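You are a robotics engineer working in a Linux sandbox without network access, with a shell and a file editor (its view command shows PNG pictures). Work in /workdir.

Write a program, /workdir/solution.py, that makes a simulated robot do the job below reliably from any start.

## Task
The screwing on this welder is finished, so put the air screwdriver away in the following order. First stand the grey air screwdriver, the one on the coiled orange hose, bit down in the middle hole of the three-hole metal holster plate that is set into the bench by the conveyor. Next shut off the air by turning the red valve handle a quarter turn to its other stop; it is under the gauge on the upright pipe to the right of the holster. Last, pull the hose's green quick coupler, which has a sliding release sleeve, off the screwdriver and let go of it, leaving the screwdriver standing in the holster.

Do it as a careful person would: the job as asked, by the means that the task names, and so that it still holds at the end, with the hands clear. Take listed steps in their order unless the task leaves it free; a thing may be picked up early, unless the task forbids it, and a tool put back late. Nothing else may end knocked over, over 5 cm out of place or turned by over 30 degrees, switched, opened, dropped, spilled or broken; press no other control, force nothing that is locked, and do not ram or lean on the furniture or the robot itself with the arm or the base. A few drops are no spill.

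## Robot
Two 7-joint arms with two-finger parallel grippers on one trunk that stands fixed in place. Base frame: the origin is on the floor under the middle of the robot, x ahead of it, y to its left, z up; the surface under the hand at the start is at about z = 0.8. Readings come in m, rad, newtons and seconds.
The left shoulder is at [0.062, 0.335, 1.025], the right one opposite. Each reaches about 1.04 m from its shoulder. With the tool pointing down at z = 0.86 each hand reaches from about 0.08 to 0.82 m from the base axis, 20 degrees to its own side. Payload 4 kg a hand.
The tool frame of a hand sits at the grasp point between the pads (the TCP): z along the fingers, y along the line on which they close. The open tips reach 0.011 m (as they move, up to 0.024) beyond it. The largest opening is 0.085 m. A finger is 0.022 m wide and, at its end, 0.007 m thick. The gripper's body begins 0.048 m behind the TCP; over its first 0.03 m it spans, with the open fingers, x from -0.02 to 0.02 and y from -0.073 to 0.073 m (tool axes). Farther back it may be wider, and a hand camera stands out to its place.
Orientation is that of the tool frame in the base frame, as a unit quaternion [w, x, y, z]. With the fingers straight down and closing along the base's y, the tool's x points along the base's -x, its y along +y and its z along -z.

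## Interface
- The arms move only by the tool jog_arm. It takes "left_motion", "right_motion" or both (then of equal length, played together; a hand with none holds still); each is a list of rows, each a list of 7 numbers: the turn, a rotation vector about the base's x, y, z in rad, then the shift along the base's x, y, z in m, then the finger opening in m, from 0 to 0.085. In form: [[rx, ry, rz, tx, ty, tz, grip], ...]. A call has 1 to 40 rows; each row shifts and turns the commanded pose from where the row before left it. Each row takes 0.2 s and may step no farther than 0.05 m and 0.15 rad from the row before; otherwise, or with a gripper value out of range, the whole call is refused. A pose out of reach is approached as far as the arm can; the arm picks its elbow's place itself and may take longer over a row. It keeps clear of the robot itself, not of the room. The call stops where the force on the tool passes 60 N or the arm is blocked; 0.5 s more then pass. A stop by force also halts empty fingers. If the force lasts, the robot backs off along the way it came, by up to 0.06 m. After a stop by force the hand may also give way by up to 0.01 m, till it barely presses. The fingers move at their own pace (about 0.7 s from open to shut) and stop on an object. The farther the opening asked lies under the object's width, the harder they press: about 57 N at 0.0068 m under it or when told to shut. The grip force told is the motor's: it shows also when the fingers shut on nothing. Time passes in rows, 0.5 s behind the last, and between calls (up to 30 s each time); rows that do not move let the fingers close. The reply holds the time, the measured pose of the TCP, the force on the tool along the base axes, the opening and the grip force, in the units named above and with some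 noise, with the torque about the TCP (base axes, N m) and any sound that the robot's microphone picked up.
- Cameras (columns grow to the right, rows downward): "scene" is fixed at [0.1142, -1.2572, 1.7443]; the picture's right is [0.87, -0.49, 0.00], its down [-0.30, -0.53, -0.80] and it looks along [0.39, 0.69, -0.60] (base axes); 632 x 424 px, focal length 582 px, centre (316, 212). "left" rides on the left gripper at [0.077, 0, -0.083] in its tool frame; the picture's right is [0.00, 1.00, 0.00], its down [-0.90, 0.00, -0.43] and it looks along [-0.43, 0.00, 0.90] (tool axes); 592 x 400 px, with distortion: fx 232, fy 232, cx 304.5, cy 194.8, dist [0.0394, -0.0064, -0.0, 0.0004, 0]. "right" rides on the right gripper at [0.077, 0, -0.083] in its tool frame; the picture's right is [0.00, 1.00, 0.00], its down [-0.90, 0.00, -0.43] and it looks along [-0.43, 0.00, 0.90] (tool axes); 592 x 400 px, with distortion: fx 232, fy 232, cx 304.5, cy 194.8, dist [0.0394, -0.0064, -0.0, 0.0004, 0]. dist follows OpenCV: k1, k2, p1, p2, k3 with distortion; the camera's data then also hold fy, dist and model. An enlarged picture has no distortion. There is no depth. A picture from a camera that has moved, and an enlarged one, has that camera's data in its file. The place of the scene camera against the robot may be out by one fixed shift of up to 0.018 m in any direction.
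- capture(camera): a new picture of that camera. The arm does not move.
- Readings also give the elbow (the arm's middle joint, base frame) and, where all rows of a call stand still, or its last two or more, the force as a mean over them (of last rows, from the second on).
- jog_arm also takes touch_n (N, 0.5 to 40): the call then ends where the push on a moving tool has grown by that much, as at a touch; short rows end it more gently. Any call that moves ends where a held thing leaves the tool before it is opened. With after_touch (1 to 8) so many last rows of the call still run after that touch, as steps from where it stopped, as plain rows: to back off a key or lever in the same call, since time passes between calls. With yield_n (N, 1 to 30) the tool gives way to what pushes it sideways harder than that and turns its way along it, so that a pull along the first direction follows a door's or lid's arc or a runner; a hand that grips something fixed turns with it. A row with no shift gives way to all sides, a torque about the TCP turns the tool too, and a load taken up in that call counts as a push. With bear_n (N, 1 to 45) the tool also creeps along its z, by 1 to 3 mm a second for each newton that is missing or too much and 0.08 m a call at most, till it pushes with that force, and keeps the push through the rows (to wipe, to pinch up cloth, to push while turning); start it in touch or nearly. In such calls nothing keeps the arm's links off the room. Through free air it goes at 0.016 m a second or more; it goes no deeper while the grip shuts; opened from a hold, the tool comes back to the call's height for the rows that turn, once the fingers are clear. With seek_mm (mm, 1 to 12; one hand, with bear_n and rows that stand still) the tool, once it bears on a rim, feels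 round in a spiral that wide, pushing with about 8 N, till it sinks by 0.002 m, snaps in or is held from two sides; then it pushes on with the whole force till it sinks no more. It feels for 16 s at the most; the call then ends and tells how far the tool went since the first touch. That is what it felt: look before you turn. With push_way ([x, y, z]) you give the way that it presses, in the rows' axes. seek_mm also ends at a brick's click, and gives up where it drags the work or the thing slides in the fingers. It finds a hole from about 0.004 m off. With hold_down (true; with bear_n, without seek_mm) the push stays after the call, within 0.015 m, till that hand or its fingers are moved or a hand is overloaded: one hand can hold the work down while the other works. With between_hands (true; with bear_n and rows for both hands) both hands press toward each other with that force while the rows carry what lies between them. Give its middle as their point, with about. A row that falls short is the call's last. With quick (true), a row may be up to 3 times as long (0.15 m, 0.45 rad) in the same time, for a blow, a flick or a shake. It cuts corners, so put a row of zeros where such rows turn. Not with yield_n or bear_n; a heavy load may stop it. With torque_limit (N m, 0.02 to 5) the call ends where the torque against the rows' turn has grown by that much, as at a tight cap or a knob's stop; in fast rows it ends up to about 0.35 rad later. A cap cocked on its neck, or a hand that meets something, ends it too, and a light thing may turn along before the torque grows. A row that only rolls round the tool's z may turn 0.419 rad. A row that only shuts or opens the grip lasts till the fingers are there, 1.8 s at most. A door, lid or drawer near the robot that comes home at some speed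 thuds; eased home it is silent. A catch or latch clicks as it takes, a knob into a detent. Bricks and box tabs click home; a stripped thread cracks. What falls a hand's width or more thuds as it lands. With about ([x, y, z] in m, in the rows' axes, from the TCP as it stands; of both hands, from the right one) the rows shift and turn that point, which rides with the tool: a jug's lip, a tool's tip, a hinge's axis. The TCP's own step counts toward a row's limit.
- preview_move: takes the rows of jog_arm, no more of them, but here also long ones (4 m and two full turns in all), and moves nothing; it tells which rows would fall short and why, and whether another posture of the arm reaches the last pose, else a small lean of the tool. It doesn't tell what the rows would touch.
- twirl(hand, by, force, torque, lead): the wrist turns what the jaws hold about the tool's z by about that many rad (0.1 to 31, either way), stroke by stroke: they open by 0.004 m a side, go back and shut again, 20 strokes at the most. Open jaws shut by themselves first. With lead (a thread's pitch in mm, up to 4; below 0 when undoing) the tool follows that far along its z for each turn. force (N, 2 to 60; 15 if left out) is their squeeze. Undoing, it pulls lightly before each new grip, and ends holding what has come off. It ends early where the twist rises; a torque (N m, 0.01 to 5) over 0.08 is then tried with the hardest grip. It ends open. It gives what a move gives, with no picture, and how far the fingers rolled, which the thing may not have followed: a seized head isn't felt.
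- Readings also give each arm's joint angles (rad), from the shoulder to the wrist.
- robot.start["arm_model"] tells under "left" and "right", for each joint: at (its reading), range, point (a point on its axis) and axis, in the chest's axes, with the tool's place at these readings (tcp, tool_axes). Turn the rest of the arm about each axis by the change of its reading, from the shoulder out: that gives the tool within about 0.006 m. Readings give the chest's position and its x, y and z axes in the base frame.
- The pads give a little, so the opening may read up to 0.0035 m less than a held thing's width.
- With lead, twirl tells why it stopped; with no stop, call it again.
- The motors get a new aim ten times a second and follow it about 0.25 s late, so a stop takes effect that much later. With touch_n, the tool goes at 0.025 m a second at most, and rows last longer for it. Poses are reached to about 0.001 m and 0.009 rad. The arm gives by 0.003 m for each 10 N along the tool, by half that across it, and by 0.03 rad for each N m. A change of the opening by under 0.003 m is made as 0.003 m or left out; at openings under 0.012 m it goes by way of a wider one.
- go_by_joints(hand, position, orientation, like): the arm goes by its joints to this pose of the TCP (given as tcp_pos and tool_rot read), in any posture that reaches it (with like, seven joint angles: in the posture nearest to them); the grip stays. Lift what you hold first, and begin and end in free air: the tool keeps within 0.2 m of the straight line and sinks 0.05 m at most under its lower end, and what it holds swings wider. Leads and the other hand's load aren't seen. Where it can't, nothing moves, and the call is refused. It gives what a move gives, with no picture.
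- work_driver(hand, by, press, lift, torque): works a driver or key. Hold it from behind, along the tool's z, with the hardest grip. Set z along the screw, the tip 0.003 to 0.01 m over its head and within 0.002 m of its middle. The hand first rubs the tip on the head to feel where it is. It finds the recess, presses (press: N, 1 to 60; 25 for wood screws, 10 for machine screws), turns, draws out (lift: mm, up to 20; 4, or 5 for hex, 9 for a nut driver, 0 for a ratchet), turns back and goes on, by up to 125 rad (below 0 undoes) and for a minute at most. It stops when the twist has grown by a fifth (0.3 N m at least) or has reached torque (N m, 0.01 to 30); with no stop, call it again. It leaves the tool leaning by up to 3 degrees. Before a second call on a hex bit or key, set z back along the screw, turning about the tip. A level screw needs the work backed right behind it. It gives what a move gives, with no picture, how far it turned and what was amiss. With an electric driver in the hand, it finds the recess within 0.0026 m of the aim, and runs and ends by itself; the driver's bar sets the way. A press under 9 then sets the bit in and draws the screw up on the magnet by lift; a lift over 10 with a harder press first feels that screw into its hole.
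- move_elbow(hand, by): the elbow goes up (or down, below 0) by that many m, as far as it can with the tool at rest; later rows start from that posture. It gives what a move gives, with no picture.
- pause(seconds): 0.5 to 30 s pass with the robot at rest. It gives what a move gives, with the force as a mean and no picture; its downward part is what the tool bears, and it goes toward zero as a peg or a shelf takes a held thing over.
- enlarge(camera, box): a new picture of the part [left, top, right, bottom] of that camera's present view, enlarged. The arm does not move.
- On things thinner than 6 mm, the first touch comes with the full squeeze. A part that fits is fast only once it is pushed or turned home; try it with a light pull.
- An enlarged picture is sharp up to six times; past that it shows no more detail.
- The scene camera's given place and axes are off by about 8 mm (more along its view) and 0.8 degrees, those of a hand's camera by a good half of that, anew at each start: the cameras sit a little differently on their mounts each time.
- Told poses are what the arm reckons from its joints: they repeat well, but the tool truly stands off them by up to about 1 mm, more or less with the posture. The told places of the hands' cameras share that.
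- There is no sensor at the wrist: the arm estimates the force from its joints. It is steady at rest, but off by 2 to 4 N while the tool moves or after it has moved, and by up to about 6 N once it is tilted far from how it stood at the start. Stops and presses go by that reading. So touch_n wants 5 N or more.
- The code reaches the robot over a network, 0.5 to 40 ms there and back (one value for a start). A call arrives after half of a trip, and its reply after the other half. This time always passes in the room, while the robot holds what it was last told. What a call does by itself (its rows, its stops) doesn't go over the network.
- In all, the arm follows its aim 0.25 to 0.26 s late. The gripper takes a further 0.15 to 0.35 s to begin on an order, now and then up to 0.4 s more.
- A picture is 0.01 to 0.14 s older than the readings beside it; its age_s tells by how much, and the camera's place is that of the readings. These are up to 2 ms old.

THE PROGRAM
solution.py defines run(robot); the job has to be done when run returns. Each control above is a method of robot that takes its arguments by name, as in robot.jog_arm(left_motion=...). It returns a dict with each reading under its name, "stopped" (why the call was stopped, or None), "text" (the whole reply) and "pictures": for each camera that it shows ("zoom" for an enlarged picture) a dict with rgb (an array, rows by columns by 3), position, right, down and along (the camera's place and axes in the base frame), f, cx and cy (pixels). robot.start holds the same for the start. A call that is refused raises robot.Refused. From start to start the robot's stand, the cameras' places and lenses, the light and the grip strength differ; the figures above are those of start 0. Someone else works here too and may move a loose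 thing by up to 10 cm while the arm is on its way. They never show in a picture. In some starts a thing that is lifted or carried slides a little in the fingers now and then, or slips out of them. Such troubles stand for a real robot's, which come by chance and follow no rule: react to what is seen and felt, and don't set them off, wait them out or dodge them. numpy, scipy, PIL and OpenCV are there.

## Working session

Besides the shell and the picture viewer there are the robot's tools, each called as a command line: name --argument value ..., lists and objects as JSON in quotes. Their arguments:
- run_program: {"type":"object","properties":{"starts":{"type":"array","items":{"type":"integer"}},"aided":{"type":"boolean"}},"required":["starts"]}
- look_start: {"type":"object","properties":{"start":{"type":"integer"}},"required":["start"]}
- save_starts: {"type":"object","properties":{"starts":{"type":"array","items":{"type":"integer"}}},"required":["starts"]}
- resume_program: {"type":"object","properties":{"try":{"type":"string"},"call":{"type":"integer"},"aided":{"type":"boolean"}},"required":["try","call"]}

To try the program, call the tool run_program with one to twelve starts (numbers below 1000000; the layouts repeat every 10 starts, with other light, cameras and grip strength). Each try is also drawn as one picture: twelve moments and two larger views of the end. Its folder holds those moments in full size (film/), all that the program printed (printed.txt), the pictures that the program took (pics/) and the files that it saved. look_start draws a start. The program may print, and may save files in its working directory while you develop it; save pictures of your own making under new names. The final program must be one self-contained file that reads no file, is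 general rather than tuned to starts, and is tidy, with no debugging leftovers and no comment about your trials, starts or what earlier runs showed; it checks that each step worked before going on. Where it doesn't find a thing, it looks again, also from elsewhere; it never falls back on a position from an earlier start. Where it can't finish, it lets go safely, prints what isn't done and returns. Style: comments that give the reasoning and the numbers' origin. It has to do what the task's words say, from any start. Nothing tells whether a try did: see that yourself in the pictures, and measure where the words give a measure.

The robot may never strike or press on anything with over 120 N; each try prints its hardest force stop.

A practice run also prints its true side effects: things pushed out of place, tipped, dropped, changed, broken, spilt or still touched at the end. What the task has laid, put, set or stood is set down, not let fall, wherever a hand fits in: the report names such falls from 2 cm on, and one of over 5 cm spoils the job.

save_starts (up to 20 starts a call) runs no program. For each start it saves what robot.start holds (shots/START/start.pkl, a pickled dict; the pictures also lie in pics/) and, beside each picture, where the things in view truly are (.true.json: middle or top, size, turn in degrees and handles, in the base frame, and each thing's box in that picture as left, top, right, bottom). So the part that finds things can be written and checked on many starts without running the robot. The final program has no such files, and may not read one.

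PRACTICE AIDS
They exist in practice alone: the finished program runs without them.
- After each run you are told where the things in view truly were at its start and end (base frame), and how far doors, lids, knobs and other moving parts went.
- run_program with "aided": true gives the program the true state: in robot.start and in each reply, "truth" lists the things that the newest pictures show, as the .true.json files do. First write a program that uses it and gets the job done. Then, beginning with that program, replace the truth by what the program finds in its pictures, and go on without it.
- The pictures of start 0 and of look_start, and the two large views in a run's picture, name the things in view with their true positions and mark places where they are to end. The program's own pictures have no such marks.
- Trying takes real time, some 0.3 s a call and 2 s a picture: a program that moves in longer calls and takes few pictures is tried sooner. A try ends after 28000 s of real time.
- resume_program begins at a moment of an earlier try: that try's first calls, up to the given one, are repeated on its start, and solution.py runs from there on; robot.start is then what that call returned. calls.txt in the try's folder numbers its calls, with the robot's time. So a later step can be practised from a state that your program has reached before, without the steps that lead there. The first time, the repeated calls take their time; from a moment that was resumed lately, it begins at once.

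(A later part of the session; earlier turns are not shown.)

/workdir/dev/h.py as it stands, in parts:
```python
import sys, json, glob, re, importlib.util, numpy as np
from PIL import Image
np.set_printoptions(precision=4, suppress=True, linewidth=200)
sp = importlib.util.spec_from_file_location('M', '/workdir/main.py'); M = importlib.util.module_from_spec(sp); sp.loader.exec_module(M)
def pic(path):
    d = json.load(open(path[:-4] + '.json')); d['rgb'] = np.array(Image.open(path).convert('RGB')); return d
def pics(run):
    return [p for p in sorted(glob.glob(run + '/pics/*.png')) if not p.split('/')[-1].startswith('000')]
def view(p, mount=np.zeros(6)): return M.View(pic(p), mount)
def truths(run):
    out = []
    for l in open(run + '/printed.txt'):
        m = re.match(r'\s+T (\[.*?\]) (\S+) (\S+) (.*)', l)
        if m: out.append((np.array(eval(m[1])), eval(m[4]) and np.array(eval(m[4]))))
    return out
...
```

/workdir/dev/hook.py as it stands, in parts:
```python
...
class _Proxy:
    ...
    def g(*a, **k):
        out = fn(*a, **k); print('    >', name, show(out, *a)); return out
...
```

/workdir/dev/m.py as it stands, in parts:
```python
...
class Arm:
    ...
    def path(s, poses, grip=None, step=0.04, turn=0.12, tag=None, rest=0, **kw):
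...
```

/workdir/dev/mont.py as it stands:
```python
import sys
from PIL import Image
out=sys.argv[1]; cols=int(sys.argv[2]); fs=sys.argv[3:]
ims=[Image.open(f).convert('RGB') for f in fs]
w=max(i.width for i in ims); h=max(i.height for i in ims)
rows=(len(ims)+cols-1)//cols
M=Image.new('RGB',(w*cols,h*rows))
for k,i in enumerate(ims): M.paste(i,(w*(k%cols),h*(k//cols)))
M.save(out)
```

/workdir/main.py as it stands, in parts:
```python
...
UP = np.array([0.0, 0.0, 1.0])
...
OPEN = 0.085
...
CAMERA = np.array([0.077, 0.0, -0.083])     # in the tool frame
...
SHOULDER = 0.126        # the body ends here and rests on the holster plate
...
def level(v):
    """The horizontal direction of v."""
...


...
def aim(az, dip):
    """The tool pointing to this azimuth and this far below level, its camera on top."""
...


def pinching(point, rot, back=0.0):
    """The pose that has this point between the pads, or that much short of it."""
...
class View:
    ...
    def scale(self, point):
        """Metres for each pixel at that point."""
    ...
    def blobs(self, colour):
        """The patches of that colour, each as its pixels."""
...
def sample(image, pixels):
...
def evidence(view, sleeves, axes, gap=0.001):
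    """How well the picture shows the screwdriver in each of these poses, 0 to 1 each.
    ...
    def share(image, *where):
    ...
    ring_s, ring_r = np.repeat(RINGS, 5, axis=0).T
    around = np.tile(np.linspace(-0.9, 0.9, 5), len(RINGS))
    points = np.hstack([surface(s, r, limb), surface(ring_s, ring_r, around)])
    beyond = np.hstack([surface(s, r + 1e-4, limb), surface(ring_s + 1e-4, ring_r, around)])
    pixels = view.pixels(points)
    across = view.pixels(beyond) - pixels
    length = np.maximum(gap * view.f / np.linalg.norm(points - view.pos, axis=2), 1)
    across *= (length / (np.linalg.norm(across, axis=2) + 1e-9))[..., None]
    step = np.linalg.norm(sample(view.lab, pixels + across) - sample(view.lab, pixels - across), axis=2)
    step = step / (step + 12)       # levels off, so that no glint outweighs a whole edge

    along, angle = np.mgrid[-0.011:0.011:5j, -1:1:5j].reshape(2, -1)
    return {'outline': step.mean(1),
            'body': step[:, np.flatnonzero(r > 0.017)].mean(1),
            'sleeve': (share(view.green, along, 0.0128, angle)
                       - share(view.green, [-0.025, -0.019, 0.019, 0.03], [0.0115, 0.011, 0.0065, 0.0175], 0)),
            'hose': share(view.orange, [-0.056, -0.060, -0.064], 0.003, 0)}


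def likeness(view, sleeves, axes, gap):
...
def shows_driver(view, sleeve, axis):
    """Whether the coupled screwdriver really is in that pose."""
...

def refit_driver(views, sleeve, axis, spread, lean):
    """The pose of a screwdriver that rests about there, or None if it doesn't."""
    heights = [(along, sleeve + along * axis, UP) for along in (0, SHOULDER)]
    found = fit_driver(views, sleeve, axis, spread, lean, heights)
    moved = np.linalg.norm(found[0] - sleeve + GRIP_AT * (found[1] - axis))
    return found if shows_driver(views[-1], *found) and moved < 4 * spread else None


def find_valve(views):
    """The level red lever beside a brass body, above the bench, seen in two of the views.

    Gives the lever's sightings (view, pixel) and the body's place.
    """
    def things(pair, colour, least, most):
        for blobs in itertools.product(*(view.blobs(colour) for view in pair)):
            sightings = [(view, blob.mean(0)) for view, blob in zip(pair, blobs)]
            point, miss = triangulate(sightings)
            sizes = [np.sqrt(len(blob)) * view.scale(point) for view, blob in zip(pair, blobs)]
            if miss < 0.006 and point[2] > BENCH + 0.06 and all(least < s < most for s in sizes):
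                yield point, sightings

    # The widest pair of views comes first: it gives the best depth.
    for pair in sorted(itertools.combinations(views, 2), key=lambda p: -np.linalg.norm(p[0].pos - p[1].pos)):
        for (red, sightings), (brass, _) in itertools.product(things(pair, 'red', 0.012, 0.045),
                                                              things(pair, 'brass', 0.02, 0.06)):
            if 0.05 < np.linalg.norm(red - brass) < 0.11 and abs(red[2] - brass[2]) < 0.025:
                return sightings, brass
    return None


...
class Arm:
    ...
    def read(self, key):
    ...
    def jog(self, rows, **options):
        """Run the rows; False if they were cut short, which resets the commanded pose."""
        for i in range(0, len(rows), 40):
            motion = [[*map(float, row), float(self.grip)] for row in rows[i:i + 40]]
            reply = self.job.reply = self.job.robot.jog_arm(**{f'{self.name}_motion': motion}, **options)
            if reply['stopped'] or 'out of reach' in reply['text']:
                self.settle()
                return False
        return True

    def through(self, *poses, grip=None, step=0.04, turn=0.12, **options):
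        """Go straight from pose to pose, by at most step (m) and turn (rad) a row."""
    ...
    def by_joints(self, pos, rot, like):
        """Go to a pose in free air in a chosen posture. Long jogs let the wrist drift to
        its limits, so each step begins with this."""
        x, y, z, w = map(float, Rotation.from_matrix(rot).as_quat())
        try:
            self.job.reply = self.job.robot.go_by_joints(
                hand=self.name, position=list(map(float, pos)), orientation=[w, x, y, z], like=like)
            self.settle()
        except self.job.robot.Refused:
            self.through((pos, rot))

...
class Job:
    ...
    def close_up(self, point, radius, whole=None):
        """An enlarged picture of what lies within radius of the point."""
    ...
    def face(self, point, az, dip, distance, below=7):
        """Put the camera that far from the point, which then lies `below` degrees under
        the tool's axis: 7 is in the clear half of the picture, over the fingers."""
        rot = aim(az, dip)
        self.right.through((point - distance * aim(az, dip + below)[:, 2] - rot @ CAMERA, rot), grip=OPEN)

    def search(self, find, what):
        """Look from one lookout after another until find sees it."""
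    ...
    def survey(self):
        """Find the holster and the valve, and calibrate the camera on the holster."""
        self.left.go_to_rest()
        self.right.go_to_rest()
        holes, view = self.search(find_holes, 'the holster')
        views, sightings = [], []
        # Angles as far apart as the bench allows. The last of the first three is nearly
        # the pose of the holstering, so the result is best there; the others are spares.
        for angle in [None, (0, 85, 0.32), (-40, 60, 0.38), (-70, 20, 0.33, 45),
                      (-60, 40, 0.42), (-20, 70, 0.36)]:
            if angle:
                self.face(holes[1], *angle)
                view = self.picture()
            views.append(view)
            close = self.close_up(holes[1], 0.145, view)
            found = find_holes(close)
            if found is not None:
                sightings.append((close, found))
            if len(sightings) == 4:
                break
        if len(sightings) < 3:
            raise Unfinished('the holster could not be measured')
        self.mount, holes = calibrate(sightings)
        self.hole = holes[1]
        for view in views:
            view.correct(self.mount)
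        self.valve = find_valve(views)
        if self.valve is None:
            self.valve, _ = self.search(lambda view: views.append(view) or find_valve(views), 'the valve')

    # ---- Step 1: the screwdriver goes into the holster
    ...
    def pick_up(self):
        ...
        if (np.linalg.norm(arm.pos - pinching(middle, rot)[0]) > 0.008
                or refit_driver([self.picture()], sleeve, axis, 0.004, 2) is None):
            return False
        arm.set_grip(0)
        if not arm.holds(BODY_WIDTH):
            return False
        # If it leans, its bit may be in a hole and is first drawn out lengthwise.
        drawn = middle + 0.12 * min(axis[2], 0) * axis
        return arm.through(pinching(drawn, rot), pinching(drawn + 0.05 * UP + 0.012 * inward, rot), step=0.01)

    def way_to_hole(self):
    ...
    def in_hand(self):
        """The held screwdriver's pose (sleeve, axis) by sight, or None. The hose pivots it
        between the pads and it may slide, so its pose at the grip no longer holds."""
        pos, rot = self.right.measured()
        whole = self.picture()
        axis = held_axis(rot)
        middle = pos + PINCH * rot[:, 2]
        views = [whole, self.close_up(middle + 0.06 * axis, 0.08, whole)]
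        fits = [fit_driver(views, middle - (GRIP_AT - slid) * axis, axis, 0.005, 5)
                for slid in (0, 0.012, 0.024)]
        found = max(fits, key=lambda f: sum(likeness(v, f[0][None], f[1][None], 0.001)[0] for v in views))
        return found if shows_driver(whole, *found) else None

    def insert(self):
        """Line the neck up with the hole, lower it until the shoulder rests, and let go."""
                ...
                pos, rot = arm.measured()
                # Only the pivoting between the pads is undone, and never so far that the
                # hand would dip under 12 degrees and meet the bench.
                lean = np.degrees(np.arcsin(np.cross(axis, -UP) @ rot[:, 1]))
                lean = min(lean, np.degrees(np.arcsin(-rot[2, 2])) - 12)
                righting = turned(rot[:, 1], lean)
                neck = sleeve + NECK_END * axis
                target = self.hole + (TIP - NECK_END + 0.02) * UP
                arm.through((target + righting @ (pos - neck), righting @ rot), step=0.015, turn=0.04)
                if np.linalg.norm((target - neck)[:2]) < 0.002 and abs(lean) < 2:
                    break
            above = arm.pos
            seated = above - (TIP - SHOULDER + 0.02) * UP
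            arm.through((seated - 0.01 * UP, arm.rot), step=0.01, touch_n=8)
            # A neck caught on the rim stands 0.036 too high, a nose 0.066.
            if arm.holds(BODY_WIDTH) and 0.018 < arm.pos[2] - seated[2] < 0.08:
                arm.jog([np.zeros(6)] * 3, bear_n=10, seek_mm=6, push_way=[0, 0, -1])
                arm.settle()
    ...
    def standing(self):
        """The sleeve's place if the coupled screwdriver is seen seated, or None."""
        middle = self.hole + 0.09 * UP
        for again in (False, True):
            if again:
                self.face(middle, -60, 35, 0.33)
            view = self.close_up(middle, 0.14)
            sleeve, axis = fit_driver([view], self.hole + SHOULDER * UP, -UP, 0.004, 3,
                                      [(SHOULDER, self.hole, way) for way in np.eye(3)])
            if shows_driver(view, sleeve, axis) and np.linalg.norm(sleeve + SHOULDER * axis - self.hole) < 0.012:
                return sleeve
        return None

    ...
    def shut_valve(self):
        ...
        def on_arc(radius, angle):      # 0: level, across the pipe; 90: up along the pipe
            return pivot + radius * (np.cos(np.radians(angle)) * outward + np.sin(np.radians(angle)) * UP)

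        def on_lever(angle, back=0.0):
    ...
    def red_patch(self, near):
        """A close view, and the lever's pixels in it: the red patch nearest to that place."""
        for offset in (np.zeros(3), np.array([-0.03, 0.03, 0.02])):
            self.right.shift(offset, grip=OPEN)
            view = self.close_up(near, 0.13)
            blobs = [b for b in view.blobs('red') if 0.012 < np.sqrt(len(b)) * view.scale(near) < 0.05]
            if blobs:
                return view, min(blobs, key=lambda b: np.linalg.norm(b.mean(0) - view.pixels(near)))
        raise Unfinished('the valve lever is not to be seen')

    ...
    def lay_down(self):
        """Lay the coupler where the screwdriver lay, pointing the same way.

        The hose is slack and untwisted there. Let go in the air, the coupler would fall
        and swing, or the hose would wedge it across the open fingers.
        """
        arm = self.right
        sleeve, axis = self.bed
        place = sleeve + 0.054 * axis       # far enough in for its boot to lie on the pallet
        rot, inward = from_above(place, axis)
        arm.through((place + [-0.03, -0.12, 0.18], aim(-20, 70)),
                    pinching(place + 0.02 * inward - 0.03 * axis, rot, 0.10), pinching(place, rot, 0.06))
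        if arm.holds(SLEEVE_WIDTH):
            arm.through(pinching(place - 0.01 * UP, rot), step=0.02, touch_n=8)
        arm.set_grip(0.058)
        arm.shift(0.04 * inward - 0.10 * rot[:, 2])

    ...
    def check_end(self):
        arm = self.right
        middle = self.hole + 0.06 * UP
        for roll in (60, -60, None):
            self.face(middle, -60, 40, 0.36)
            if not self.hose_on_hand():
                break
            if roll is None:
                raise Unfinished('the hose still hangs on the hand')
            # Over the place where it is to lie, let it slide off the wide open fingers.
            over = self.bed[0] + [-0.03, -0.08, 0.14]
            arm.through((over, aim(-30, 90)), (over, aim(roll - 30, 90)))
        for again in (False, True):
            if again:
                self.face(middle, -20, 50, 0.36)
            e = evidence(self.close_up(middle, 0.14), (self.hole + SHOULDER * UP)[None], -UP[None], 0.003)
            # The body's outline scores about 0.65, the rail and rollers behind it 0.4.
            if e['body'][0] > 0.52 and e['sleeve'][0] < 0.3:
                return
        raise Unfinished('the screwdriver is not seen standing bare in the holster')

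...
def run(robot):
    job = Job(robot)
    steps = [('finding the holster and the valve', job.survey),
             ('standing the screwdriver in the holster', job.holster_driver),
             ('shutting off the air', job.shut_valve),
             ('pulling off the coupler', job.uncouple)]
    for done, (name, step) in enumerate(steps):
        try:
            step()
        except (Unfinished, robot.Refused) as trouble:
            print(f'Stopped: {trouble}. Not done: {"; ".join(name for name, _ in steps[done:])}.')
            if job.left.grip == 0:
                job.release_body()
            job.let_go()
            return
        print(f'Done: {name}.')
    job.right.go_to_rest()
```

```bash
cd /workdir; cp main.py dev/main_v2.py; python3 - <<'E'
s = open('main.py').read()
def rep(a, b):
    global s
    assert s.count(a) == 1, (s.count(a), a)
    s = s.replace(a, b)

rep("""        found = max(fits, key=lambda f: sum(likeness(v, f[0][None], f[1][None], 0.001)[0] for v in views))
        return found if shows_driver(whole, *found) else None
""", """        # The fingers have strong edges too, so only fits with the green sleeve compete.
        return max((fit for fit in fits if shows_driver(whole, *fit)), default=None,
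                   key=lambda f: sum(likeness(v, f[0][None], f[1][None], 0.001)[0] for v in views))
""")

rep("""def refit_driver(""", """def stands_bare(view, hole):
    \"\"\"Whether the screwdriver stands in that hole with no coupler on it.

    Its outline there is compared with that in places beside it, which cancels the light.
    It stands out by about 0.3, an empty holster's edges by 0.1.
    \"\"\"
    offsets = np.linspace(-0.025, 0.025, 51)
    sleeves = hole + SHOULDER * UP + offsets[:, None] * level(np.cross(UP, hole - view.pos))
    e = evidence(view, sleeves, np.tile(-UP, (len(offsets), 1)), 0.0015)
    near = np.abs(offsets) < 0.004      # the play in the hole, and the camera's error
    return e['body'][near].max() - np.median(e['body']) > 0.19 and e['sleeve'][near].max() < 0.3


def refit_driver(""")

rep("""            e = evidence(self.close_up(middle, 0.14), (self.hole + SHOULDER * UP)[None], -UP[None], 0.003)
            # The body's outline scores about 0.65, the rail and rollers behind it 0.4.
            if e['body'][0] > 0.52 and e['sleeve'][0] < 0.3:
                return
""", """            if stands_bare(self.close_up(middle, 0.14), self.hole):
                return
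""")

# line lengths
rep("""    step = np.linalg.norm(sample(view.lab, pixels + across) - sample(view.lab, pixels - across), axis=2)
""", """    outer, inner = sample(view.lab, pixels + across), sample(view.lab, pixels - across)
    step = np.linalg.norm(outer - inner, axis=2)
""")
rep("""    return {'outline': step.mean(1),
            'body': step[:, np.flatnonzero(r > 0.017)].mean(1),
            'sleeve': (share(view.green, along, 0.0128, angle)
                       - share(view.green, [-0.025, -0.019, 0.019, 0.03], [0.0115, 0.011, 0.0065, 0.0175], 0)),
""", """    beside = share(view.green, [-0.025, -0.019, 0.019, 0.03], [0.0115, 0.011, 0.0065, 0.0175], 0)
    return {'outline': step.mean(1),
            'body': step[:, np.flatnonzero(r > 0.017)].mean(1),
            'sleeve': share(view.green, along, 0.0128, angle) - beside,
""")
rep("""    for pair in sorted(itertools.combinations(views, 2), key=lambda p: -np.linalg.norm(p[0].pos - p[1].pos)):
        for (red""", """    pairs = itertools.combinations(views, 2)
    for pair in sorted(pairs, key=lambda p: -np.linalg.norm(p[0].pos - p[1].pos)):
        for (red""")
rep("""            reply = self.job.reply = self.job.robot.jog_arm(**{f'{self.name}_motion': motion}, **options)
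""", """            reply = self.job.robot.jog_arm(**{f'{self.name}_motion': motion}, **options)
            self.job.reply = reply
""")
rep("""            self.job.reply = self.job.robot.go_by_joints(
                hand=self.name, position=list(map(float, pos)), orientation=[w, x, y, z], like=like)
""", """            self.job.reply = self.job.robot.go_by_joints(
                hand=self.name, position=list(map(float, pos)), orientation=[w, x, y, z], like=like)
""")
rep("""        self.right.through((point - distance * aim(az, dip + below)[:, 2] - rot @ CAMERA, rot), grip=OPEN)
""", """        camera = point - distance * aim(az, dip + below)[:, 2]
        self.right.through((camera - rot @ CAMERA, rot), grip=OPEN)
""")
rep("""            self.valve, _ = self.search(lambda view: views.append(view) or find_valve(views), 'the valve')
""", """            self.valve, _ = self.search(lambda v: views.append(v) or find_valve(views), 'the valve')
""")
rep("""        return arm.through(pinching(drawn, rot), pinching(drawn + 0.05 * UP + 0.012 * inward, rot), step=0.01)
""", """        lifted = drawn + 0.05 * UP + 0.012 * inward
        return arm.through(pinching(drawn, rot), pinching(lifted, rot), step=0.01)
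""")
rep("""                arm.through((target + righting @ (pos - neck), righting @ rot), step=0.015, turn=0.04)
""", """                lined_up = target + righting @ (pos - neck), righting @ rot
                arm.through(lined_up, step=0.015, turn=0.04)
""")
rep("""            if shows_driver(view, sleeve, axis) and np.linalg.norm(sleeve + SHOULDER * axis - self.hole) < 0.012:
                return sleeve
""", """            off = np.linalg.norm(sleeve + SHOULDER * axis - self.hole)
            if shows_driver(view, sleeve, axis) and off < 0.012:
                return sleeve
""")
rep("""            return pivot + radius * (np.cos(np.radians(angle)) * outward + np.sin(np.radians(angle)) * UP)
""", """            angle = np.radians(angle)
            return pivot + radius * (np.cos(angle) * outward + np.sin(angle) * UP)
""")
rep("""            blobs = [b for b in view.blobs('red') if 0.012 < np.sqrt(len(b)) * view.scale(near) < 0.05]
""", """            blobs = [b for b in view.blobs('red')
                     if 0.012 < np.sqrt(len(b)) * view.scale(near) < 0.05]
""")
rep("""                    pinching(place + 0.02 * inward - 0.03 * axis, rot, 0.10), pinching(place, rot, 0.06))
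""", """                    pinching(place + 0.02 * inward - 0.03 * axis, rot, 0.10),
                    pinching(place, rot, 0.06))
""")
rep("""            print(f'Stopped: {trouble}. Not done: {"; ".join(name for name, _ in steps[done:])}.')
""", """            left_over = '; '.join(name for name, _ in steps[done:])
            print(f'Stopped: {trouble}. Not done: {left_over}.')
""")
open('main.py', 'w').write(s)
E
awk 'length>100{print FILENAME": "FNR": "length}' main.py; python3 -c "import ast;ast.parse(open('/workdir/main.py').read())"
cat > dev/t_end.py <<'E'
import sys; sys.path.insert(0,'dev')
from h import *
P, N, C = [], [], []
for run in sorted(glob.glob('runs/021*') + glob.glob('runs/020*')):
    txt = open(run+'/printed.txt').read()
    m = re.search(r'calibrate \(array\((\[.*?\])\), array\((\[.*?\])\), array\((\[.*?\])\)', txt)
    mount = np.r_[np.array(eval(m[1]))/1000, np.radians(eval(m[2]))]; hole = np.array(eval(m[3]))
    z = [p for p in pics(run) if 'zoom' in p]
    n = txt.count('check_end/face')
    P += [M.stands_bare(view(p, mount), hole) for p in z[len(z)-n:]]
    N += [M.stands_bare(view(p, mount), hole) for p in (z[0], z[2], z[3])]
    C += [M.stands_bare(view(z[-n-1], mount), hole)]
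print(sum(P), len(P), sum(N), len(N), sum(C), len(C))
E
python3 dev/t_end.py
```

```text
main.py: 766: 101
main.py: 850: 101
14 14 0 39 0 13
```

```bash
cd /workdir; sed -n '766p;850p' main.py; ls runs/021_start101/pics | grep png | tr '\n' ' '
```

```text
        arm.by_joints(body + [-0.09, 0.30, 0.20], aim(-70, 20), [0.5, 0.9, 0, 1.5, 1.3, -0.45, -1.1])
                arm.through((np.r_[arm.pos[:2], way[0][0][2]], arm.rot), *way, step=0.025, turn=0.08)
000_left.png 000_right.png 000_scene.png 008_right.png 009_zoom.png 011_right.png 012_zoom.png 014_right.png 015_zoom.png 018_right.png 019_zoom.png 021_right.png 022_zoom.png 025_right.png 026_zoom.png 028_right.png 029_zoom.png 033_right.png 039_right.png 040_zoom.png 046_right.png 047_zoom.png 055_right.png 056_zoom.png 069_right.png 070_zoom.png 075_right.png 076_zoom.png 107_right.png 108_right.png 109_zoom.png 
```

```bash
cd /workdir; python3 - <<'E'
s = open('main.py').read()
def rep(a, b):
    global s
    assert s.count(a) == 1, (s.count(a), a)
    s = s.replace(a, b)
rep("""        arm.by_joints(body + [-0.09, 0.30, 0.20], aim(-70, 20), [0.5, 0.9, 0, 1.5, 1.3, -0.45, -1.1])
""", """        arm.by_joints(body + [-0.09, 0.30, 0.20], aim(-70, 20),
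                      [0.5, 0.9, 0, 1.5, 1.3, -0.45, -1.1])
""")
rep("""                arm.through((np.r_[arm.pos[:2], way[0][0][2]], arm.rot), *way, step=0.025, turn=0.08)
""", """                out = np.r_[arm.pos[:2], way[0][0][2]], arm.rot
                arm.through(out, *way, step=0.025, turn=0.08)
""")
open('main.py', 'w').write(s)
E
cp main.py solution.py; python3 dev/mont.py /tmp/m.png 2 runs/021_start101/pics/{055_right,069_right,056_zoom,070_zoom}.png
```

```text
(no output)
```

View /tmp/m.png

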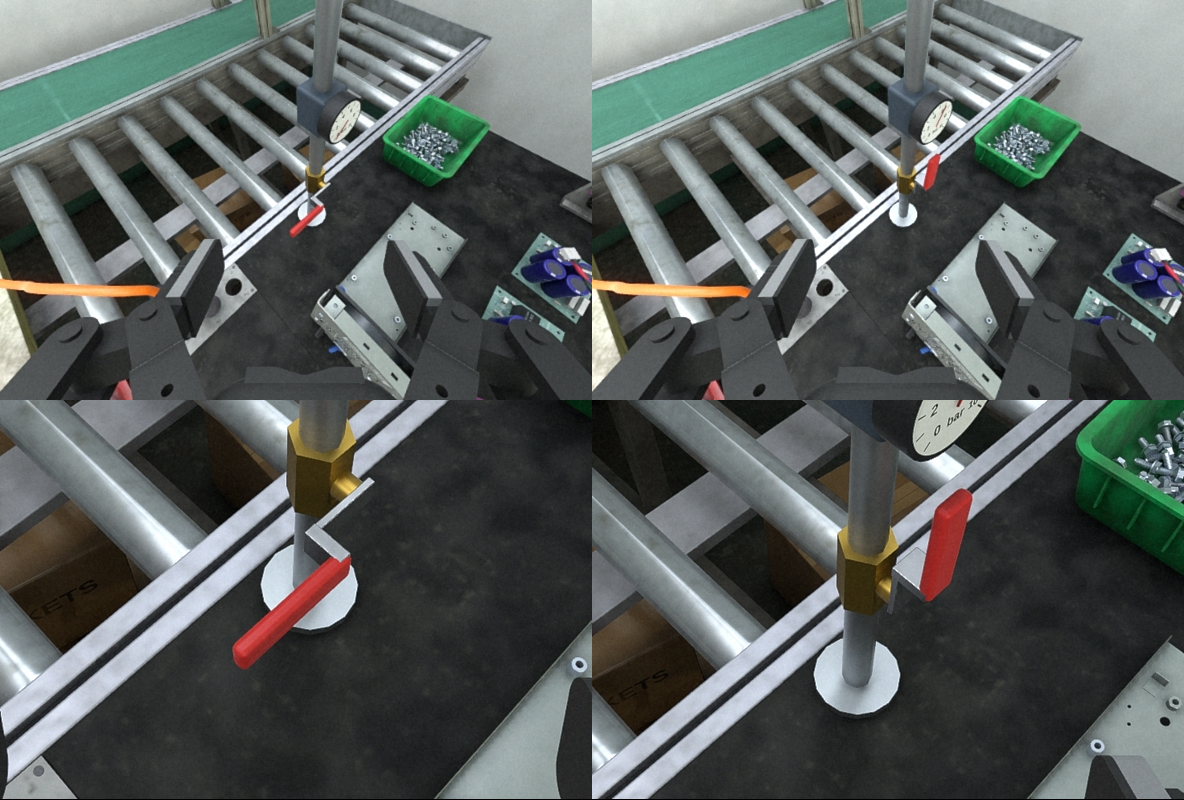

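```bash
cd /workdir; python3 - <<'E'
from PIL import Image
ims=[Image.open(f'runs/021_start101/pics/{n}_right.png').crop((310,85,380,155)).resize((420,420),Image.BICUBIC) for n in ('055','069')]
o=Image.new('RGB',(840,420)); [o.paste(i,(420*k,0)) for k,i in enumerate(ims)]; o.save('/tmp/g.png')
E
```

```text
(no output)
```

View /tmp/g.png

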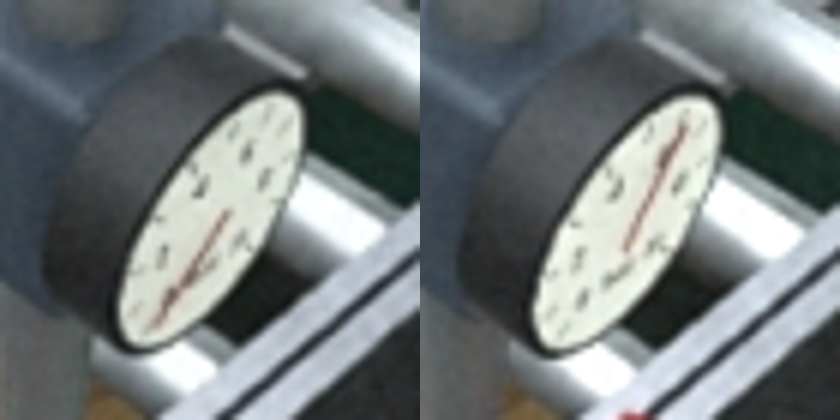

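run_program --starts '[201,202,203,204,205,206,207,208,209,210,211,212]'

```text
start 201: the program ran to its end; ended at 184 s after 94 calls; force stops 0; side effects: none; picture: runs/022_start201/film.png
truly, at the start (base frame, m): air screwdriver middle [0.74, -0.081, 0.819], turned 23.0 degrees; red air valve middle [0.586, -0.603, 0.94], turned to 90.0 degrees (shut 0.0, open 90.0); green quick coupler middle [0.788, -0.18, 0.818], turned 23.0 degrees; first spare panel arc force wire connector middle [0.278, -0.535, 1.054], turned -136.0 degrees; first spare panel lamp wire connector middle [0.26, -0.488, 1.009], turned -117.0 degrees; first spare panel lamp twisted wires middle [0.257, -0.522, 1.002]; first spare panel arc force twisted wires middle [0.265, -0.549, 1.018]; first spare panel current twisted wires middle [0.231, -0.566, 1.015]; first spare panel meter twisted wires middle [0.29, -0.61, 1.044]; first spare panel current wire connector middle [0.227, -0.602, 1.022], turned -109.0 degrees; brass nut middle [0.54, 0.43, 0.807], turned -80.0 degrees; hex bolt middle [0.545, 0.445, 0.808], turned -109.0 degrees; hex bolt middle [0.56, 0.425, 0.808], turned -74.0 degrees; red bolt tray middle [0.569, 0.438, 0.811], turned -91.0 degrees; brass nut middle [0.569, 0.453, 0.807], turned 172.0 degrees; hex bolt middle [0.58, 0.446, 0.808], turned 155.0 degrees
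truly, at the end (base frame, m): air screwdriver middle [0.62, -0.398, 0.835], turned 113.0 degrees; driver holster top [0.62, -0.395, 0.755], turned -90.0 degrees; red air valve middle [0.586, -0.65, 0.987], turned to -0.0 degrees (shut 0.0, open 90.0); green quick coupler middle [0.766, -0.139, 0.813], turned -15.0 degrees; first spare panel arc force wire connector middle [0.278, -0.535, 1.054], turned -136.0 degrees; first spare panel lamp wire connector middle [0.26, -0.488, 1.009], turned -117.0 degrees; first spare panel lamp twisted wires middle [0.257, -0.522, 1.002]; first spare panel arc force twisted wires middle [0.265, -0.549, 1.018]; first spare panel meter twisted wires middle [0.29, -0.61, 1.044]; bare chassis fan rotor middle [0.434, -0.526, 0.923], turned to -0.0 degrees (shut 0.0, open 360.0); first spare panel current twisted wires middle [0.231, -0.566, 1.015]; gauge needle middle [0.588, -0.654, 1.092], turned to -0.0 degrees (shut 0.0, open 163.0); first spare panel meter wire connector middle [0.367, -0.687, 1.06], turned 164.0 degrees; driver direction switch middle [0.613, -0.372, 0.89], turned to 0.0 degrees (shut 0.0, open 90.0); sleeved lead connector middle [0.612, 0.289, 0.803], turned 162.0 degrees; hex bolt middle [0.56, 0.425, 0.808], turned -74.0 degrees
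truly, parts that move: red air valve turns from 0 (shut) to 90 (open) degrees: 90 at the start, -0 to 90 on the way, -0 at the end; bare chassis fan rotor turns from 0 (shut) to 360 (open) degrees: -0 at the start, -0 to -0 on the way, -0 at the end; gauge needle turns from 0 (shut) to 163 (open) degrees: 162 at the start, -0 to 162 on the way, -0 at the end; bare chassis breaker toggle turns from -25 (shut) to 25 (open) degrees: -25 at the start, -25 to -25 on the way, -25 at the end; right pallet stop turns from 0 (shut) to 175 (open) degrees: -0 at the start, -0 to -0 on the way, -0 at the end; driver direction switch turns from 0 (shut) to 90 (open) degrees: 0 at the start, 0 to 0 on the way, 0 at the end; coupler sleeve slides from 0 (shut) to 4 (open) mm: -0 at the start, -0 to 4 on the way, -0 at the end; current knob turns from -135 (shut) to 135 (open) degrees: 0 at the start, 0 to 0 on the way, 0 at the end
Done: finding the holster and the valve.
Done: standing the screwdriver in the holster.
Done: shutting off the air.
Done: pulling off the coupler.

start 202: the program ran to its end; ended at 187 s after 90 calls; force stops 0; side effects: none; picture: runs/022_start202/film.png
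truly, at the start (base frame, m): air screwdriver middle [0.74, -0.131, 0.819], turned 23.0 degrees; red air valve middle [0.586, -0.653, 0.94], turned to 90.0 degrees (shut 0.0, open 90.0); green quick coupler middle [0.787, -0.23, 0.818], turned 23.0 degrees; first spare panel arc force wire connector middle [0.277, -0.585, 1.054], turned -136.0 degrees; first spare panel lamp wire connector middle [0.26, -0.538, 1.009], turned -117.0 degrees; first spare panel arc force twisted wires middle [0.265, -0.6, 1.018]; first spare panel lamp twisted wires middle [0.257, -0.572, 1.002]; first spare panel meter twisted wires middle [0.29, -0.66, 1.044]; first spare panel current twisted wires middle [0.231, -0.616, 1.015]; first spare panel current wire connector middle [0.227, -0.652, 1.022], turned -109.0 degrees; first spare panel meter wire connector middle [0.367, -0.737, 1.06], turned 164.0 degrees; bare chassis fan rotor middle [0.434, -0.576, 0.923], turned to -0.0 degrees (shut 0.0, open 360.0); front panel middle [0.23, -0.612, 0.905], turned -90.0 degrees; bare chassis breaker toggle middle [0.435, -0.551, 0.838], turned to -25.0 degrees (shut -25.0, open 25.0); bare chassis middle [0.428, -0.71, 0.91], turned -90.0 degrees
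truly, at the end (base frame, m): air screwdriver middle [0.621, -0.447, 0.835], turned 95.0 degrees; driver holster top [0.62, -0.445, 0.755], turned -90.0 degrees; red air valve middle [0.586, -0.7, 0.987], turned to -0.0 degrees (shut 0.0, open 90.0); green quick coupler middle [0.765, -0.181, 0.813], turned -18.0 degrees; first spare panel lamp twisted wires middle [0.257, -0.572, 1.002]; bare chassis fan rotor middle [0.434, -0.576, 0.923], turned to -0.0 degrees (shut 0.0, open 360.0); first spare panel meter twisted wires middle [0.29, -0.66, 1.044]; brass nut middle [0.54, 0.38, 0.807], turned -80.0 degrees; hex bolt middle [0.56, 0.375, 0.808], turned -74.0 degrees; hex bolt middle [0.545, 0.395, 0.808], turned -109.0 degrees; red bolt tray middle [0.569, 0.388, 0.811], turned -91.0 degrees; hex bolt middle [0.58, 0.396, 0.808], turned 155.0 degrees; hex bolt middle [0.595, 0.385, 0.808], turned 149.0 degrees; spade terminal middle [0.608, 0.312, 0.803], turned 135.0 degrees; driver direction switch middle [0.623, -0.42, 0.89], turned to 0.0 degrees (shut 0.0, open 90.0); brass nut middle [0.569, 0.403, 0.807], turned 172.0 degrees
truly, parts that move: red air valve turns from 0 (shut) to 90 (open) degrees: 90 at the start, -0 to 90 on the way, -0 at the end; bare chassis fan rotor turns from 0 (shut) to 360 (open) degrees: -0 at the start, -0 to -0 on the way, -0 at the end; bare chassis breaker toggle turns from -25 (shut) to 25 (open) degrees: -25 at the start, -25 to -25 on the way, -25 at the end; gauge needle turns from 0 (shut) to 163 (open) degrees: 162 at the start, -0 to 162 on the way, -0 at the end; right pallet stop turns from 0 (shut) to 175 (open) degrees: -0 at the start, -0 to -0 on the way, -0 at the end; coupler sleeve slides from 0 (shut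) to 4 (open) mm: -0 at the start, -0 to 4 on the way, -0 at the end; driver direction switch turns from 0 (shut) to 90 (open) degrees: 0 at the start, 0 to 0 on the way, 0 at the end; current knob turns from -135 (shut) to 135 (open) degrees: 0 at the start, 0 to 0 on the way, 0 at the end
Done: finding the holster and the valve.
Done: standing the screwdriver in the holster.
Done: shutting off the air.
Done: pulling off the coupler.

start 203: the program ran to its end; ended at 194 s after 92 calls; force stops 0; side effects: none; picture: runs/022_start203/film.png
truly, at the start (base frame, m): air screwdriver middle [0.74, -0.181, 0.819], turned 23.0 degrees; driver holster top [0.62, -0.495, 0.755], turned -90.0 degrees; red air valve middle [0.586, -0.703, 0.94], turned to 90.0 degrees (shut 0.0, open 90.0); green quick coupler middle [0.788, -0.28, 0.818], turned 23.0 degrees; first spare panel lamp wire connector middle [0.26, -0.588, 1.009], turned -117.0 degrees; first spare panel arc force wire connector middle [0.278, -0.635, 1.054], turned -136.0 degrees; first spare panel lamp twisted wires middle [0.257, -0.622, 1.002]; first spare panel arc force twisted wires middle [0.265, -0.649, 1.018]; first spare panel current twisted wires middle [0.231, -0.666, 1.015]; first spare panel meter twisted wires middle [0.29, -0.71, 1.044]; bare chassis fan rotor middle [0.434, -0.626, 0.923], turned to -0.0 degrees (shut 0.0, open 360.0); first spare panel arc force knob middle [0.264, -0.682, 0.96], turned to 0.0 degrees (shut -135.0, open 135.0); bare chassis breaker toggle middle [0.435, -0.601, 0.838], turned to -25.0 degrees (shut -25.0, open 25.0); first spare panel meter wire connector middle [0.367, -0.787, 1.06], turned 164.0 degrees; front panel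 middle [0.23, -0.662, 0.905], turned -90.0 degrees; current knob middle [0.787, -0.146, 0.96], turned to 0.0 degrees (shut -135.0, open 135.0)
truly, at the end (base frame, m): air screwdriver middle [0.62, -0.495, 0.835], turned 93.0 degrees; driver holster top [0.62, -0.495, 0.755], turned -90.0 degrees; red air valve middle [0.586, -0.75, 0.987], turned to -0.0 degrees (shut 0.0, open 90.0); green quick coupler middle [0.764, -0.236, 0.813], turned -16.0 degrees; first spare panel lamp wire connector middle [0.26, -0.588, 1.009], turned -117.0 degrees; first spare panel arc force wire connector middle [0.278, -0.635, 1.054], turned -136.0 degrees; brass nut middle [0.54, 0.33, 0.807], turned -80.0 degrees; hex bolt middle [0.545, 0.345, 0.808], turned -109.0 degrees; hex bolt middle [0.56, 0.325, 0.808], turned -74.0 degrees; red bolt tray middle [0.569, 0.338, 0.811], turned -91.0 degrees; hex bolt middle [0.58, 0.346, 0.808], turned 155.0 degrees; brass nut middle [0.569, 0.353, 0.807], turned 172.0 degrees; hex bolt middle [0.595, 0.335, 0.808], turned 149.0 degrees; first spare panel lamp twisted wires middle [0.257, -0.622, 1.002]; first spare panel arc force twisted wires middle [0.265, -0.649, 1.018]; spade terminal middle [0.607, 0.263, 0.803], turned 135.0 degrees
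truly, parts that move: red air valve turns from 0 (shut) to 90 (open) degrees: 90 at the start, -0 to 90 on the way, -0 at the end; bare chassis fan rotor turns from 0 (shut) to 360 (open) degrees: -0 at the start, -0 to -0 on the way, -0 at the end; first spare panel arc force knob turns from -135 (shut) to 135 (open) degrees: 0 at the start, 0 to 0 on the way, 0 at the end; bare chassis breaker toggle turns from -25 (shut) to 25 (open) degrees: -25 at the start, -25 to -25 on the way, -25 at the end; current knob turns from -135 (shut) to 135 (open) degrees: 0 at the start, 0 to 0 on the way, 0 at the end; right pallet stop turns from 0 (shut) to 175 (open) degrees: -0 at the start, -0 to -0 on the way, -0 at the end; coupler sleeve slides from 0 (shut) to 4 (open) mm: -0 at the start, -0 to 4 on the way, -0 at the end; driver direction switch turns from 0 (shut) to 90 (open) degrees: 0 at the start, 0 to 0 on the way, 0 at the end
Done: finding the holster and the valve.
Done: standing the screwdriver in the holster.
Done: shutting off the air.
Done: pulling off the coupler.

start 204: the program ran to its end; ended at 194 s after 103 calls; force stops 0; side effects: none; picture: runs/022_start204/film.png
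truly, at the start (base frame, m): air screwdriver middle [0.74, -0.081, 0.819], turned 23.0 degrees; driver holster top [0.62, -0.395, 0.755], turned -90.0 degrees; red air valve middle [0.586, -0.603, 0.94], turned to 90.0 degrees (shut 0.0, open 90.0); green quick coupler middle [0.788, -0.18, 0.818], turned 23.0 degrees; first spare panel arc force wire connector middle [0.278, -0.535, 1.054], turned -136.0 degrees; first spare panel lamp wire connector middle [0.26, -0.488, 1.009], turned -117.0 degrees; bare chassis fan rotor middle [0.434, -0.526, 0.923], turned to -0.0 degrees (shut 0.0, open 360.0); first spare panel arc force twisted wires middle [0.265, -0.549, 1.018]; first spare panel meter twisted wires middle [0.29, -0.61, 1.044]; first spare panel lamp twisted wires middle [0.257, -0.522, 1.002]; first spare panel meter wire connector middle [0.367, -0.687, 1.06], turned 164.0 degrees; first spare panel current twisted wires middle [0.231, -0.566, 1.015]; first spare panel arc force knob middle [0.264, -0.582, 0.96], turned to 0.0 degrees (shut -135.0, open 135.0); first spare panel current wire connector middle [0.227, -0.602, 1.022], turned -109.0 degrees; bare chassis breaker toggle middle [0.435, -0.501, 0.838], turned to -25.0 degrees (shut -25.0, open 25.0); bare chassis middle [0.428, -0.66, 0.91], turned -90.0 degrees
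truly, at the end (base frame, m): air screwdriver middle [0.621, -0.395, 0.835], turned 93.0 degrees; driver holster top [0.62, -0.395, 0.755], turned -90.0 degrees; red air valve middle [0.586, -0.65, 0.987], turned to -0.0 degrees (shut 0.0, open 90.0); green quick coupler middle [0.768, -0.136, 0.813], turned -17.0 degrees; first spare panel arc force wire connector middle [0.278, -0.535, 1.054], turned -136.0 degrees; first spare panel lamp wire connector middle [0.26, -0.488, 1.009], turned -117.0 degrees; first spare panel lamp twisted wires middle [0.257, -0.522, 1.002]; first spare panel arc force twisted wires middle [0.265, -0.549, 1.018]; first spare panel meter twisted wires middle [0.29, -0.61, 1.044]; bare chassis fan rotor middle [0.434, -0.526, 0.923], turned to -0.0 degrees (shut 0.0, open 360.0); first spare panel current twisted wires middle [0.231, -0.566, 1.015]; gauge needle middle [0.588, -0.654, 1.092], turned to -0.0 degrees (shut 0.0, open 163.0); first spare panel current wire connector middle [0.227, -0.602, 1.022], turned -109.0 degrees; first spare panel meter wire connector middle [0.367, -0.687, 1.06], turned 164.0 degrees; first spare panel arc force knob middle [0.264, -0.582, 0.96], turned to 0.0 degrees (shut -135.0, open 135.0); driver direction switch middle [0.624, -0.368, 0.89], turned to 0.0 degrees (shut 0.0, open 90.0)
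truly, parts that move: red air valve turns from 0 (shut) to 90 (open) degrees: 90 at the start, -0 to 90 on the way, -0 at the end; bare chassis fan rotor turns from 0 (shut) to 360 (open) degrees: -0 at the start, -0 to -0 on the way, -0 at the end; first spare panel arc force knob turns from -135 (shut) to 135 (open) degrees: 0 at the start, 0 to 0 on the way, 0 at the end; bare chassis breaker toggle turns from -25 (shut) to 25 (open) degrees: -25 at the start, -25 to -25 on the way, -25 at the end; gauge needle turns from 0 (shut) to 163 (open) degrees: 162 at the start, -0 to 162 on the way, -0 at the end; right pallet stop turns from 0 (shut) to 175 (open) degrees: -0 at the start, -0 to -0 on the way, -0 at the end; coupler sleeve slides from 0 (shut) to 4 (open) mm: -0 at the start, -0 to 4 on the way, -0 at the end; driver direction switch turns from 0 (shut) to 90 (open) degrees: 0 at the start, 0 to 0 on the way, 0 at the end
Done: finding the holster and the valve.
Done: standing the screwdriver in the holster.
Done: shutting off the air.
Done: pulling off the coupler.

start 205: the program ran to its end; ended at 186 s after 93 calls; force stops 0; side effects: none; picture: runs/022_start205/film.png
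truly, at the start (base frame, m): air screwdriver middle [0.74, -0.131, 0.819], turned 23.0 degrees; driver holster top [0.62, -0.445, 0.755], turned -90.0 degrees; red air valve middle [0.586, -0.653, 0.94], turned to 90.0 degrees (shut 0.0, open 90.0); green quick coupler middle [0.787, -0.23, 0.818], turned 23.0 degrees; first spare panel arc force wire connector middle [0.277, -0.585, 1.054], turned -136.0 degrees; first spare panel lamp wire connector middle [0.26, -0.538, 1.009], turned -117.0 degrees; bare chassis fan rotor middle [0.434, -0.576, 0.923], turned to -0.0 degrees (shut 0.0, open 360.0); first spare panel lamp twisted wires middle [0.257, -0.572, 1.002]; first spare panel arc force twisted wires middle [0.265, -0.6, 1.018]; first spare panel meter twisted wires middle [0.29, -0.66, 1.044]; first spare panel current twisted wires middle [0.231, -0.616, 1.015]; first spare panel arc force knob middle [0.264, -0.632, 0.96], turned to 0.0 degrees (shut -135.0, open 135.0); first spare panel meter wire connector middle [0.367, -0.737, 1.06], turned 164.0 degrees; bare chassis breaker toggle middle [0.435, -0.551, 0.838], turned to -25.0 degrees (shut -25.0, open 25.0); first spare panel current wire connector middle [0.227, -0.652, 1.022], turned -109.0 degrees; bare chassis middle [0.428, -0.71, 0.91], turned -90.0 degrees
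truly, at the end (base frame, m): air screwdriver middle [0.62, -0.447, 0.835], turned 93.0 degrees; driver holster top [0.62, -0.445, 0.755], turned -90.0 degrees; red air valve middle [0.586, -0.7, 0.987], turned to -0.0 degrees (shut 0.0, open 90.0); green quick coupler middle [0.764, -0.19, 0.813], turned -15.0 degrees; first spare panel arc force wire connector middle [0.277, -0.585, 1.054], turned -136.0 degrees; first spare panel lamp wire connector middle [0.26, -0.538, 1.009], turned -117.0 degrees; first spare panel lamp twisted wires middle [0.257, -0.572, 1.002]; first spare panel arc force twisted wires middle [0.265, -0.6, 1.018]; bare chassis fan rotor middle [0.434, -0.576, 0.923], turned to -0.0 degrees (shut 0.0, open 360.0); first spare panel meter twisted wires middle [0.29, -0.66, 1.044]; brass nut middle [0.54, 0.38, 0.807], turned -80.0 degrees; hex bolt middle [0.56, 0.375, 0.808], turned -74.0 degrees; first spare panel current twisted wires middle [0.231, -0.616, 1.015]; hex bolt middle [0.545, 0.395, 0.808], turned -109.0 degrees; red bolt tray middle [0.569, 0.388, 0.811], turned -91.0 degrees; hex bolt middle [0.58, 0.396, 0.808], turned 155.0 degrees
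truly, parts that move: red air valve turns from 0 (shut) to 90 (open) degrees: 90 at the start, -0 to 90 on the way, -0 at the end; bare chassis fan rotor turns from 0 (shut) to 360 (open) degrees: -0 at the start, -0 to -0 on the way, -0 at the end; first spare panel arc force knob turns from -135 (shut) to 135 (open) degrees: 0 at the start, 0 to 0 on the way, 0 at the end; bare chassis breaker toggle turns from -25 (shut) to 25 (open) degrees: -25 at the start, -25 to -25 on the way, -25 at the end; right pallet stop turns from 0 (shut) to 175 (open) degrees: -0 at the start, -0 to -0 on the way, -0 at the end; coupler sleeve slides from 0 (shut) to 4 (open) mm: -0 at the start, -0 to 4 on the way, -0 at the end; driver direction switch turns from 0 (shut) to 90 (open) degrees: 0 at the start, 0 to 0 on the way, 0 at the end; current knob turns from -135 (shut) to 135 (open) degrees: 0 at the start, 0 to 0 on the way, 0 at the end
Done: finding the holster and the valve.
Done: standing the screwdriver in the holster.
Done: shutting off the air.
Done: pulling off the coupler.

start 206: the program ran to its end; ended at 184 s after 92 calls; force stops 0; side effects: none; picture: runs/022_start206/film.png
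truly, at the start (base frame, m): air screwdriver middle [0.74, -0.181, 0.819], turned 23.0 degrees; red air valve middle [0.586, -0.703, 0.94], turned to 90.0 degrees (shut 0.0, open 90.0); green quick coupler middle [0.788, -0.28, 0.818], turned 23.0 degrees; first spare panel arc force wire connector middle [0.278, -0.635, 1.054], turned -136.0 degrees; first spare panel lamp wire connector middle [0.26, -0.588, 1.009], turned -117.0 degrees; first spare panel lamp twisted wires middle [0.257, -0.622, 1.002]; first spare panel arc force twisted wires middle [0.265, -0.649, 1.018]; bare chassis fan rotor middle [0.434, -0.626, 0.923], turned to -0.0 degrees (shut 0.0, open 360.0); first spare panel meter twisted wires middle [0.29, -0.71, 1.044]; first spare panel current twisted wires middle [0.231, -0.666, 1.015]; first spare panel arc force knob middle [0.264, -0.682, 0.96], turned to 0.0 degrees (shut -135.0, open 135.0); first spare panel current wire connector middle [0.227, -0.702, 1.022], turned -109.0 degrees; bare chassis breaker toggle middle [0.435, -0.601, 0.838], turned to -25.0 degrees (shut -25.0, open 25.0); front panel middle [0.23, -0.662, 0.905], turned -90.0 degrees; bare chassis middle [0.428, -0.76, 0.91], turned -90.0 degrees; hex bolt middle [0.545, 0.345, 0.808], turned -109.0 degrees
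truly, at the end (base frame, m): air screwdriver middle [0.621, -0.496, 0.835], turned 93.0 degrees; driver holster top [0.62, -0.495, 0.755], turned -90.0 degrees; red air valve middle [0.586, -0.75, 0.987], turned to -0.0 degrees (shut 0.0, open 90.0); green quick coupler middle [0.764, -0.23, 0.813], turned -18.0 degrees; first spare panel lamp wire connector middle [0.26, -0.588, 1.009], turned -117.0 degrees; first spare panel arc force wire connector middle [0.278, -0.635, 1.054], turned -136.0 degrees; brass nut middle [0.54, 0.33, 0.807], turned -80.0 degrees; hex bolt middle [0.545, 0.345, 0.808], turned -109.0 degrees; hex bolt middle [0.56, 0.325, 0.808], turned -74.0 degrees; red bolt tray middle [0.569, 0.338, 0.811], turned -91.0 degrees; hex bolt middle [0.58, 0.346, 0.808], turned 155.0 degrees; brass nut middle [0.569, 0.353, 0.807], turned 172.0 degrees; hex bolt middle [0.595, 0.335, 0.808], turned 149.0 degrees; first spare panel lamp twisted wires middle [0.257, -0.622, 1.002]; spade terminal middle [0.607, 0.263, 0.803], turned 135.0 degrees; first spare panel arc force twisted wires middle [0.265, -0.649, 1.018]
truly, parts that move: red air valve turns from 0 (shut) to 90 (open) degrees: 90 at the start, -0 to 90 on the way, -0 at the end; bare chassis fan rotor turns from 0 (shut) to 360 (open) degrees: -0 at the start, -0 to -0 on the way, -0 at the end; first spare panel arc force knob turns from -135 (shut) to 135 (open) degrees: 0 at the start, 0 to 0 on the way, 0 at the end; bare chassis breaker toggle turns from -25 (shut) to 25 (open) degrees: -25 at the start, -25 to -25 on the way, -25 at the end; right pallet stop turns from 0 (shut) to 175 (open) degrees: -0 at the start, -0 to -0 on the way, -0 at the end; coupler sleeve slides from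 0 (shut) to 4 (open) mm: -0 at the start, -0 to 4 on the way, -0 at the end; driver direction switch turns from 0 (shut) to 90 (open) degrees: 0 at the start, 0 to 0 on the way, 0 at the end; current knob turns from -135 (shut) to 135 (open) degrees: 0 at the start, 0 to 0 on the way, 0 at the end
Done: finding the holster and the valve.
Done: standing the screwdriver in the holster.
Done: shutting off the air.
Done: pulling off the coupler.

start 207: the program ran to its end; ended at 193 s after 94 calls; force stops 0; side effects: none; picture: runs/022_start207/film.png
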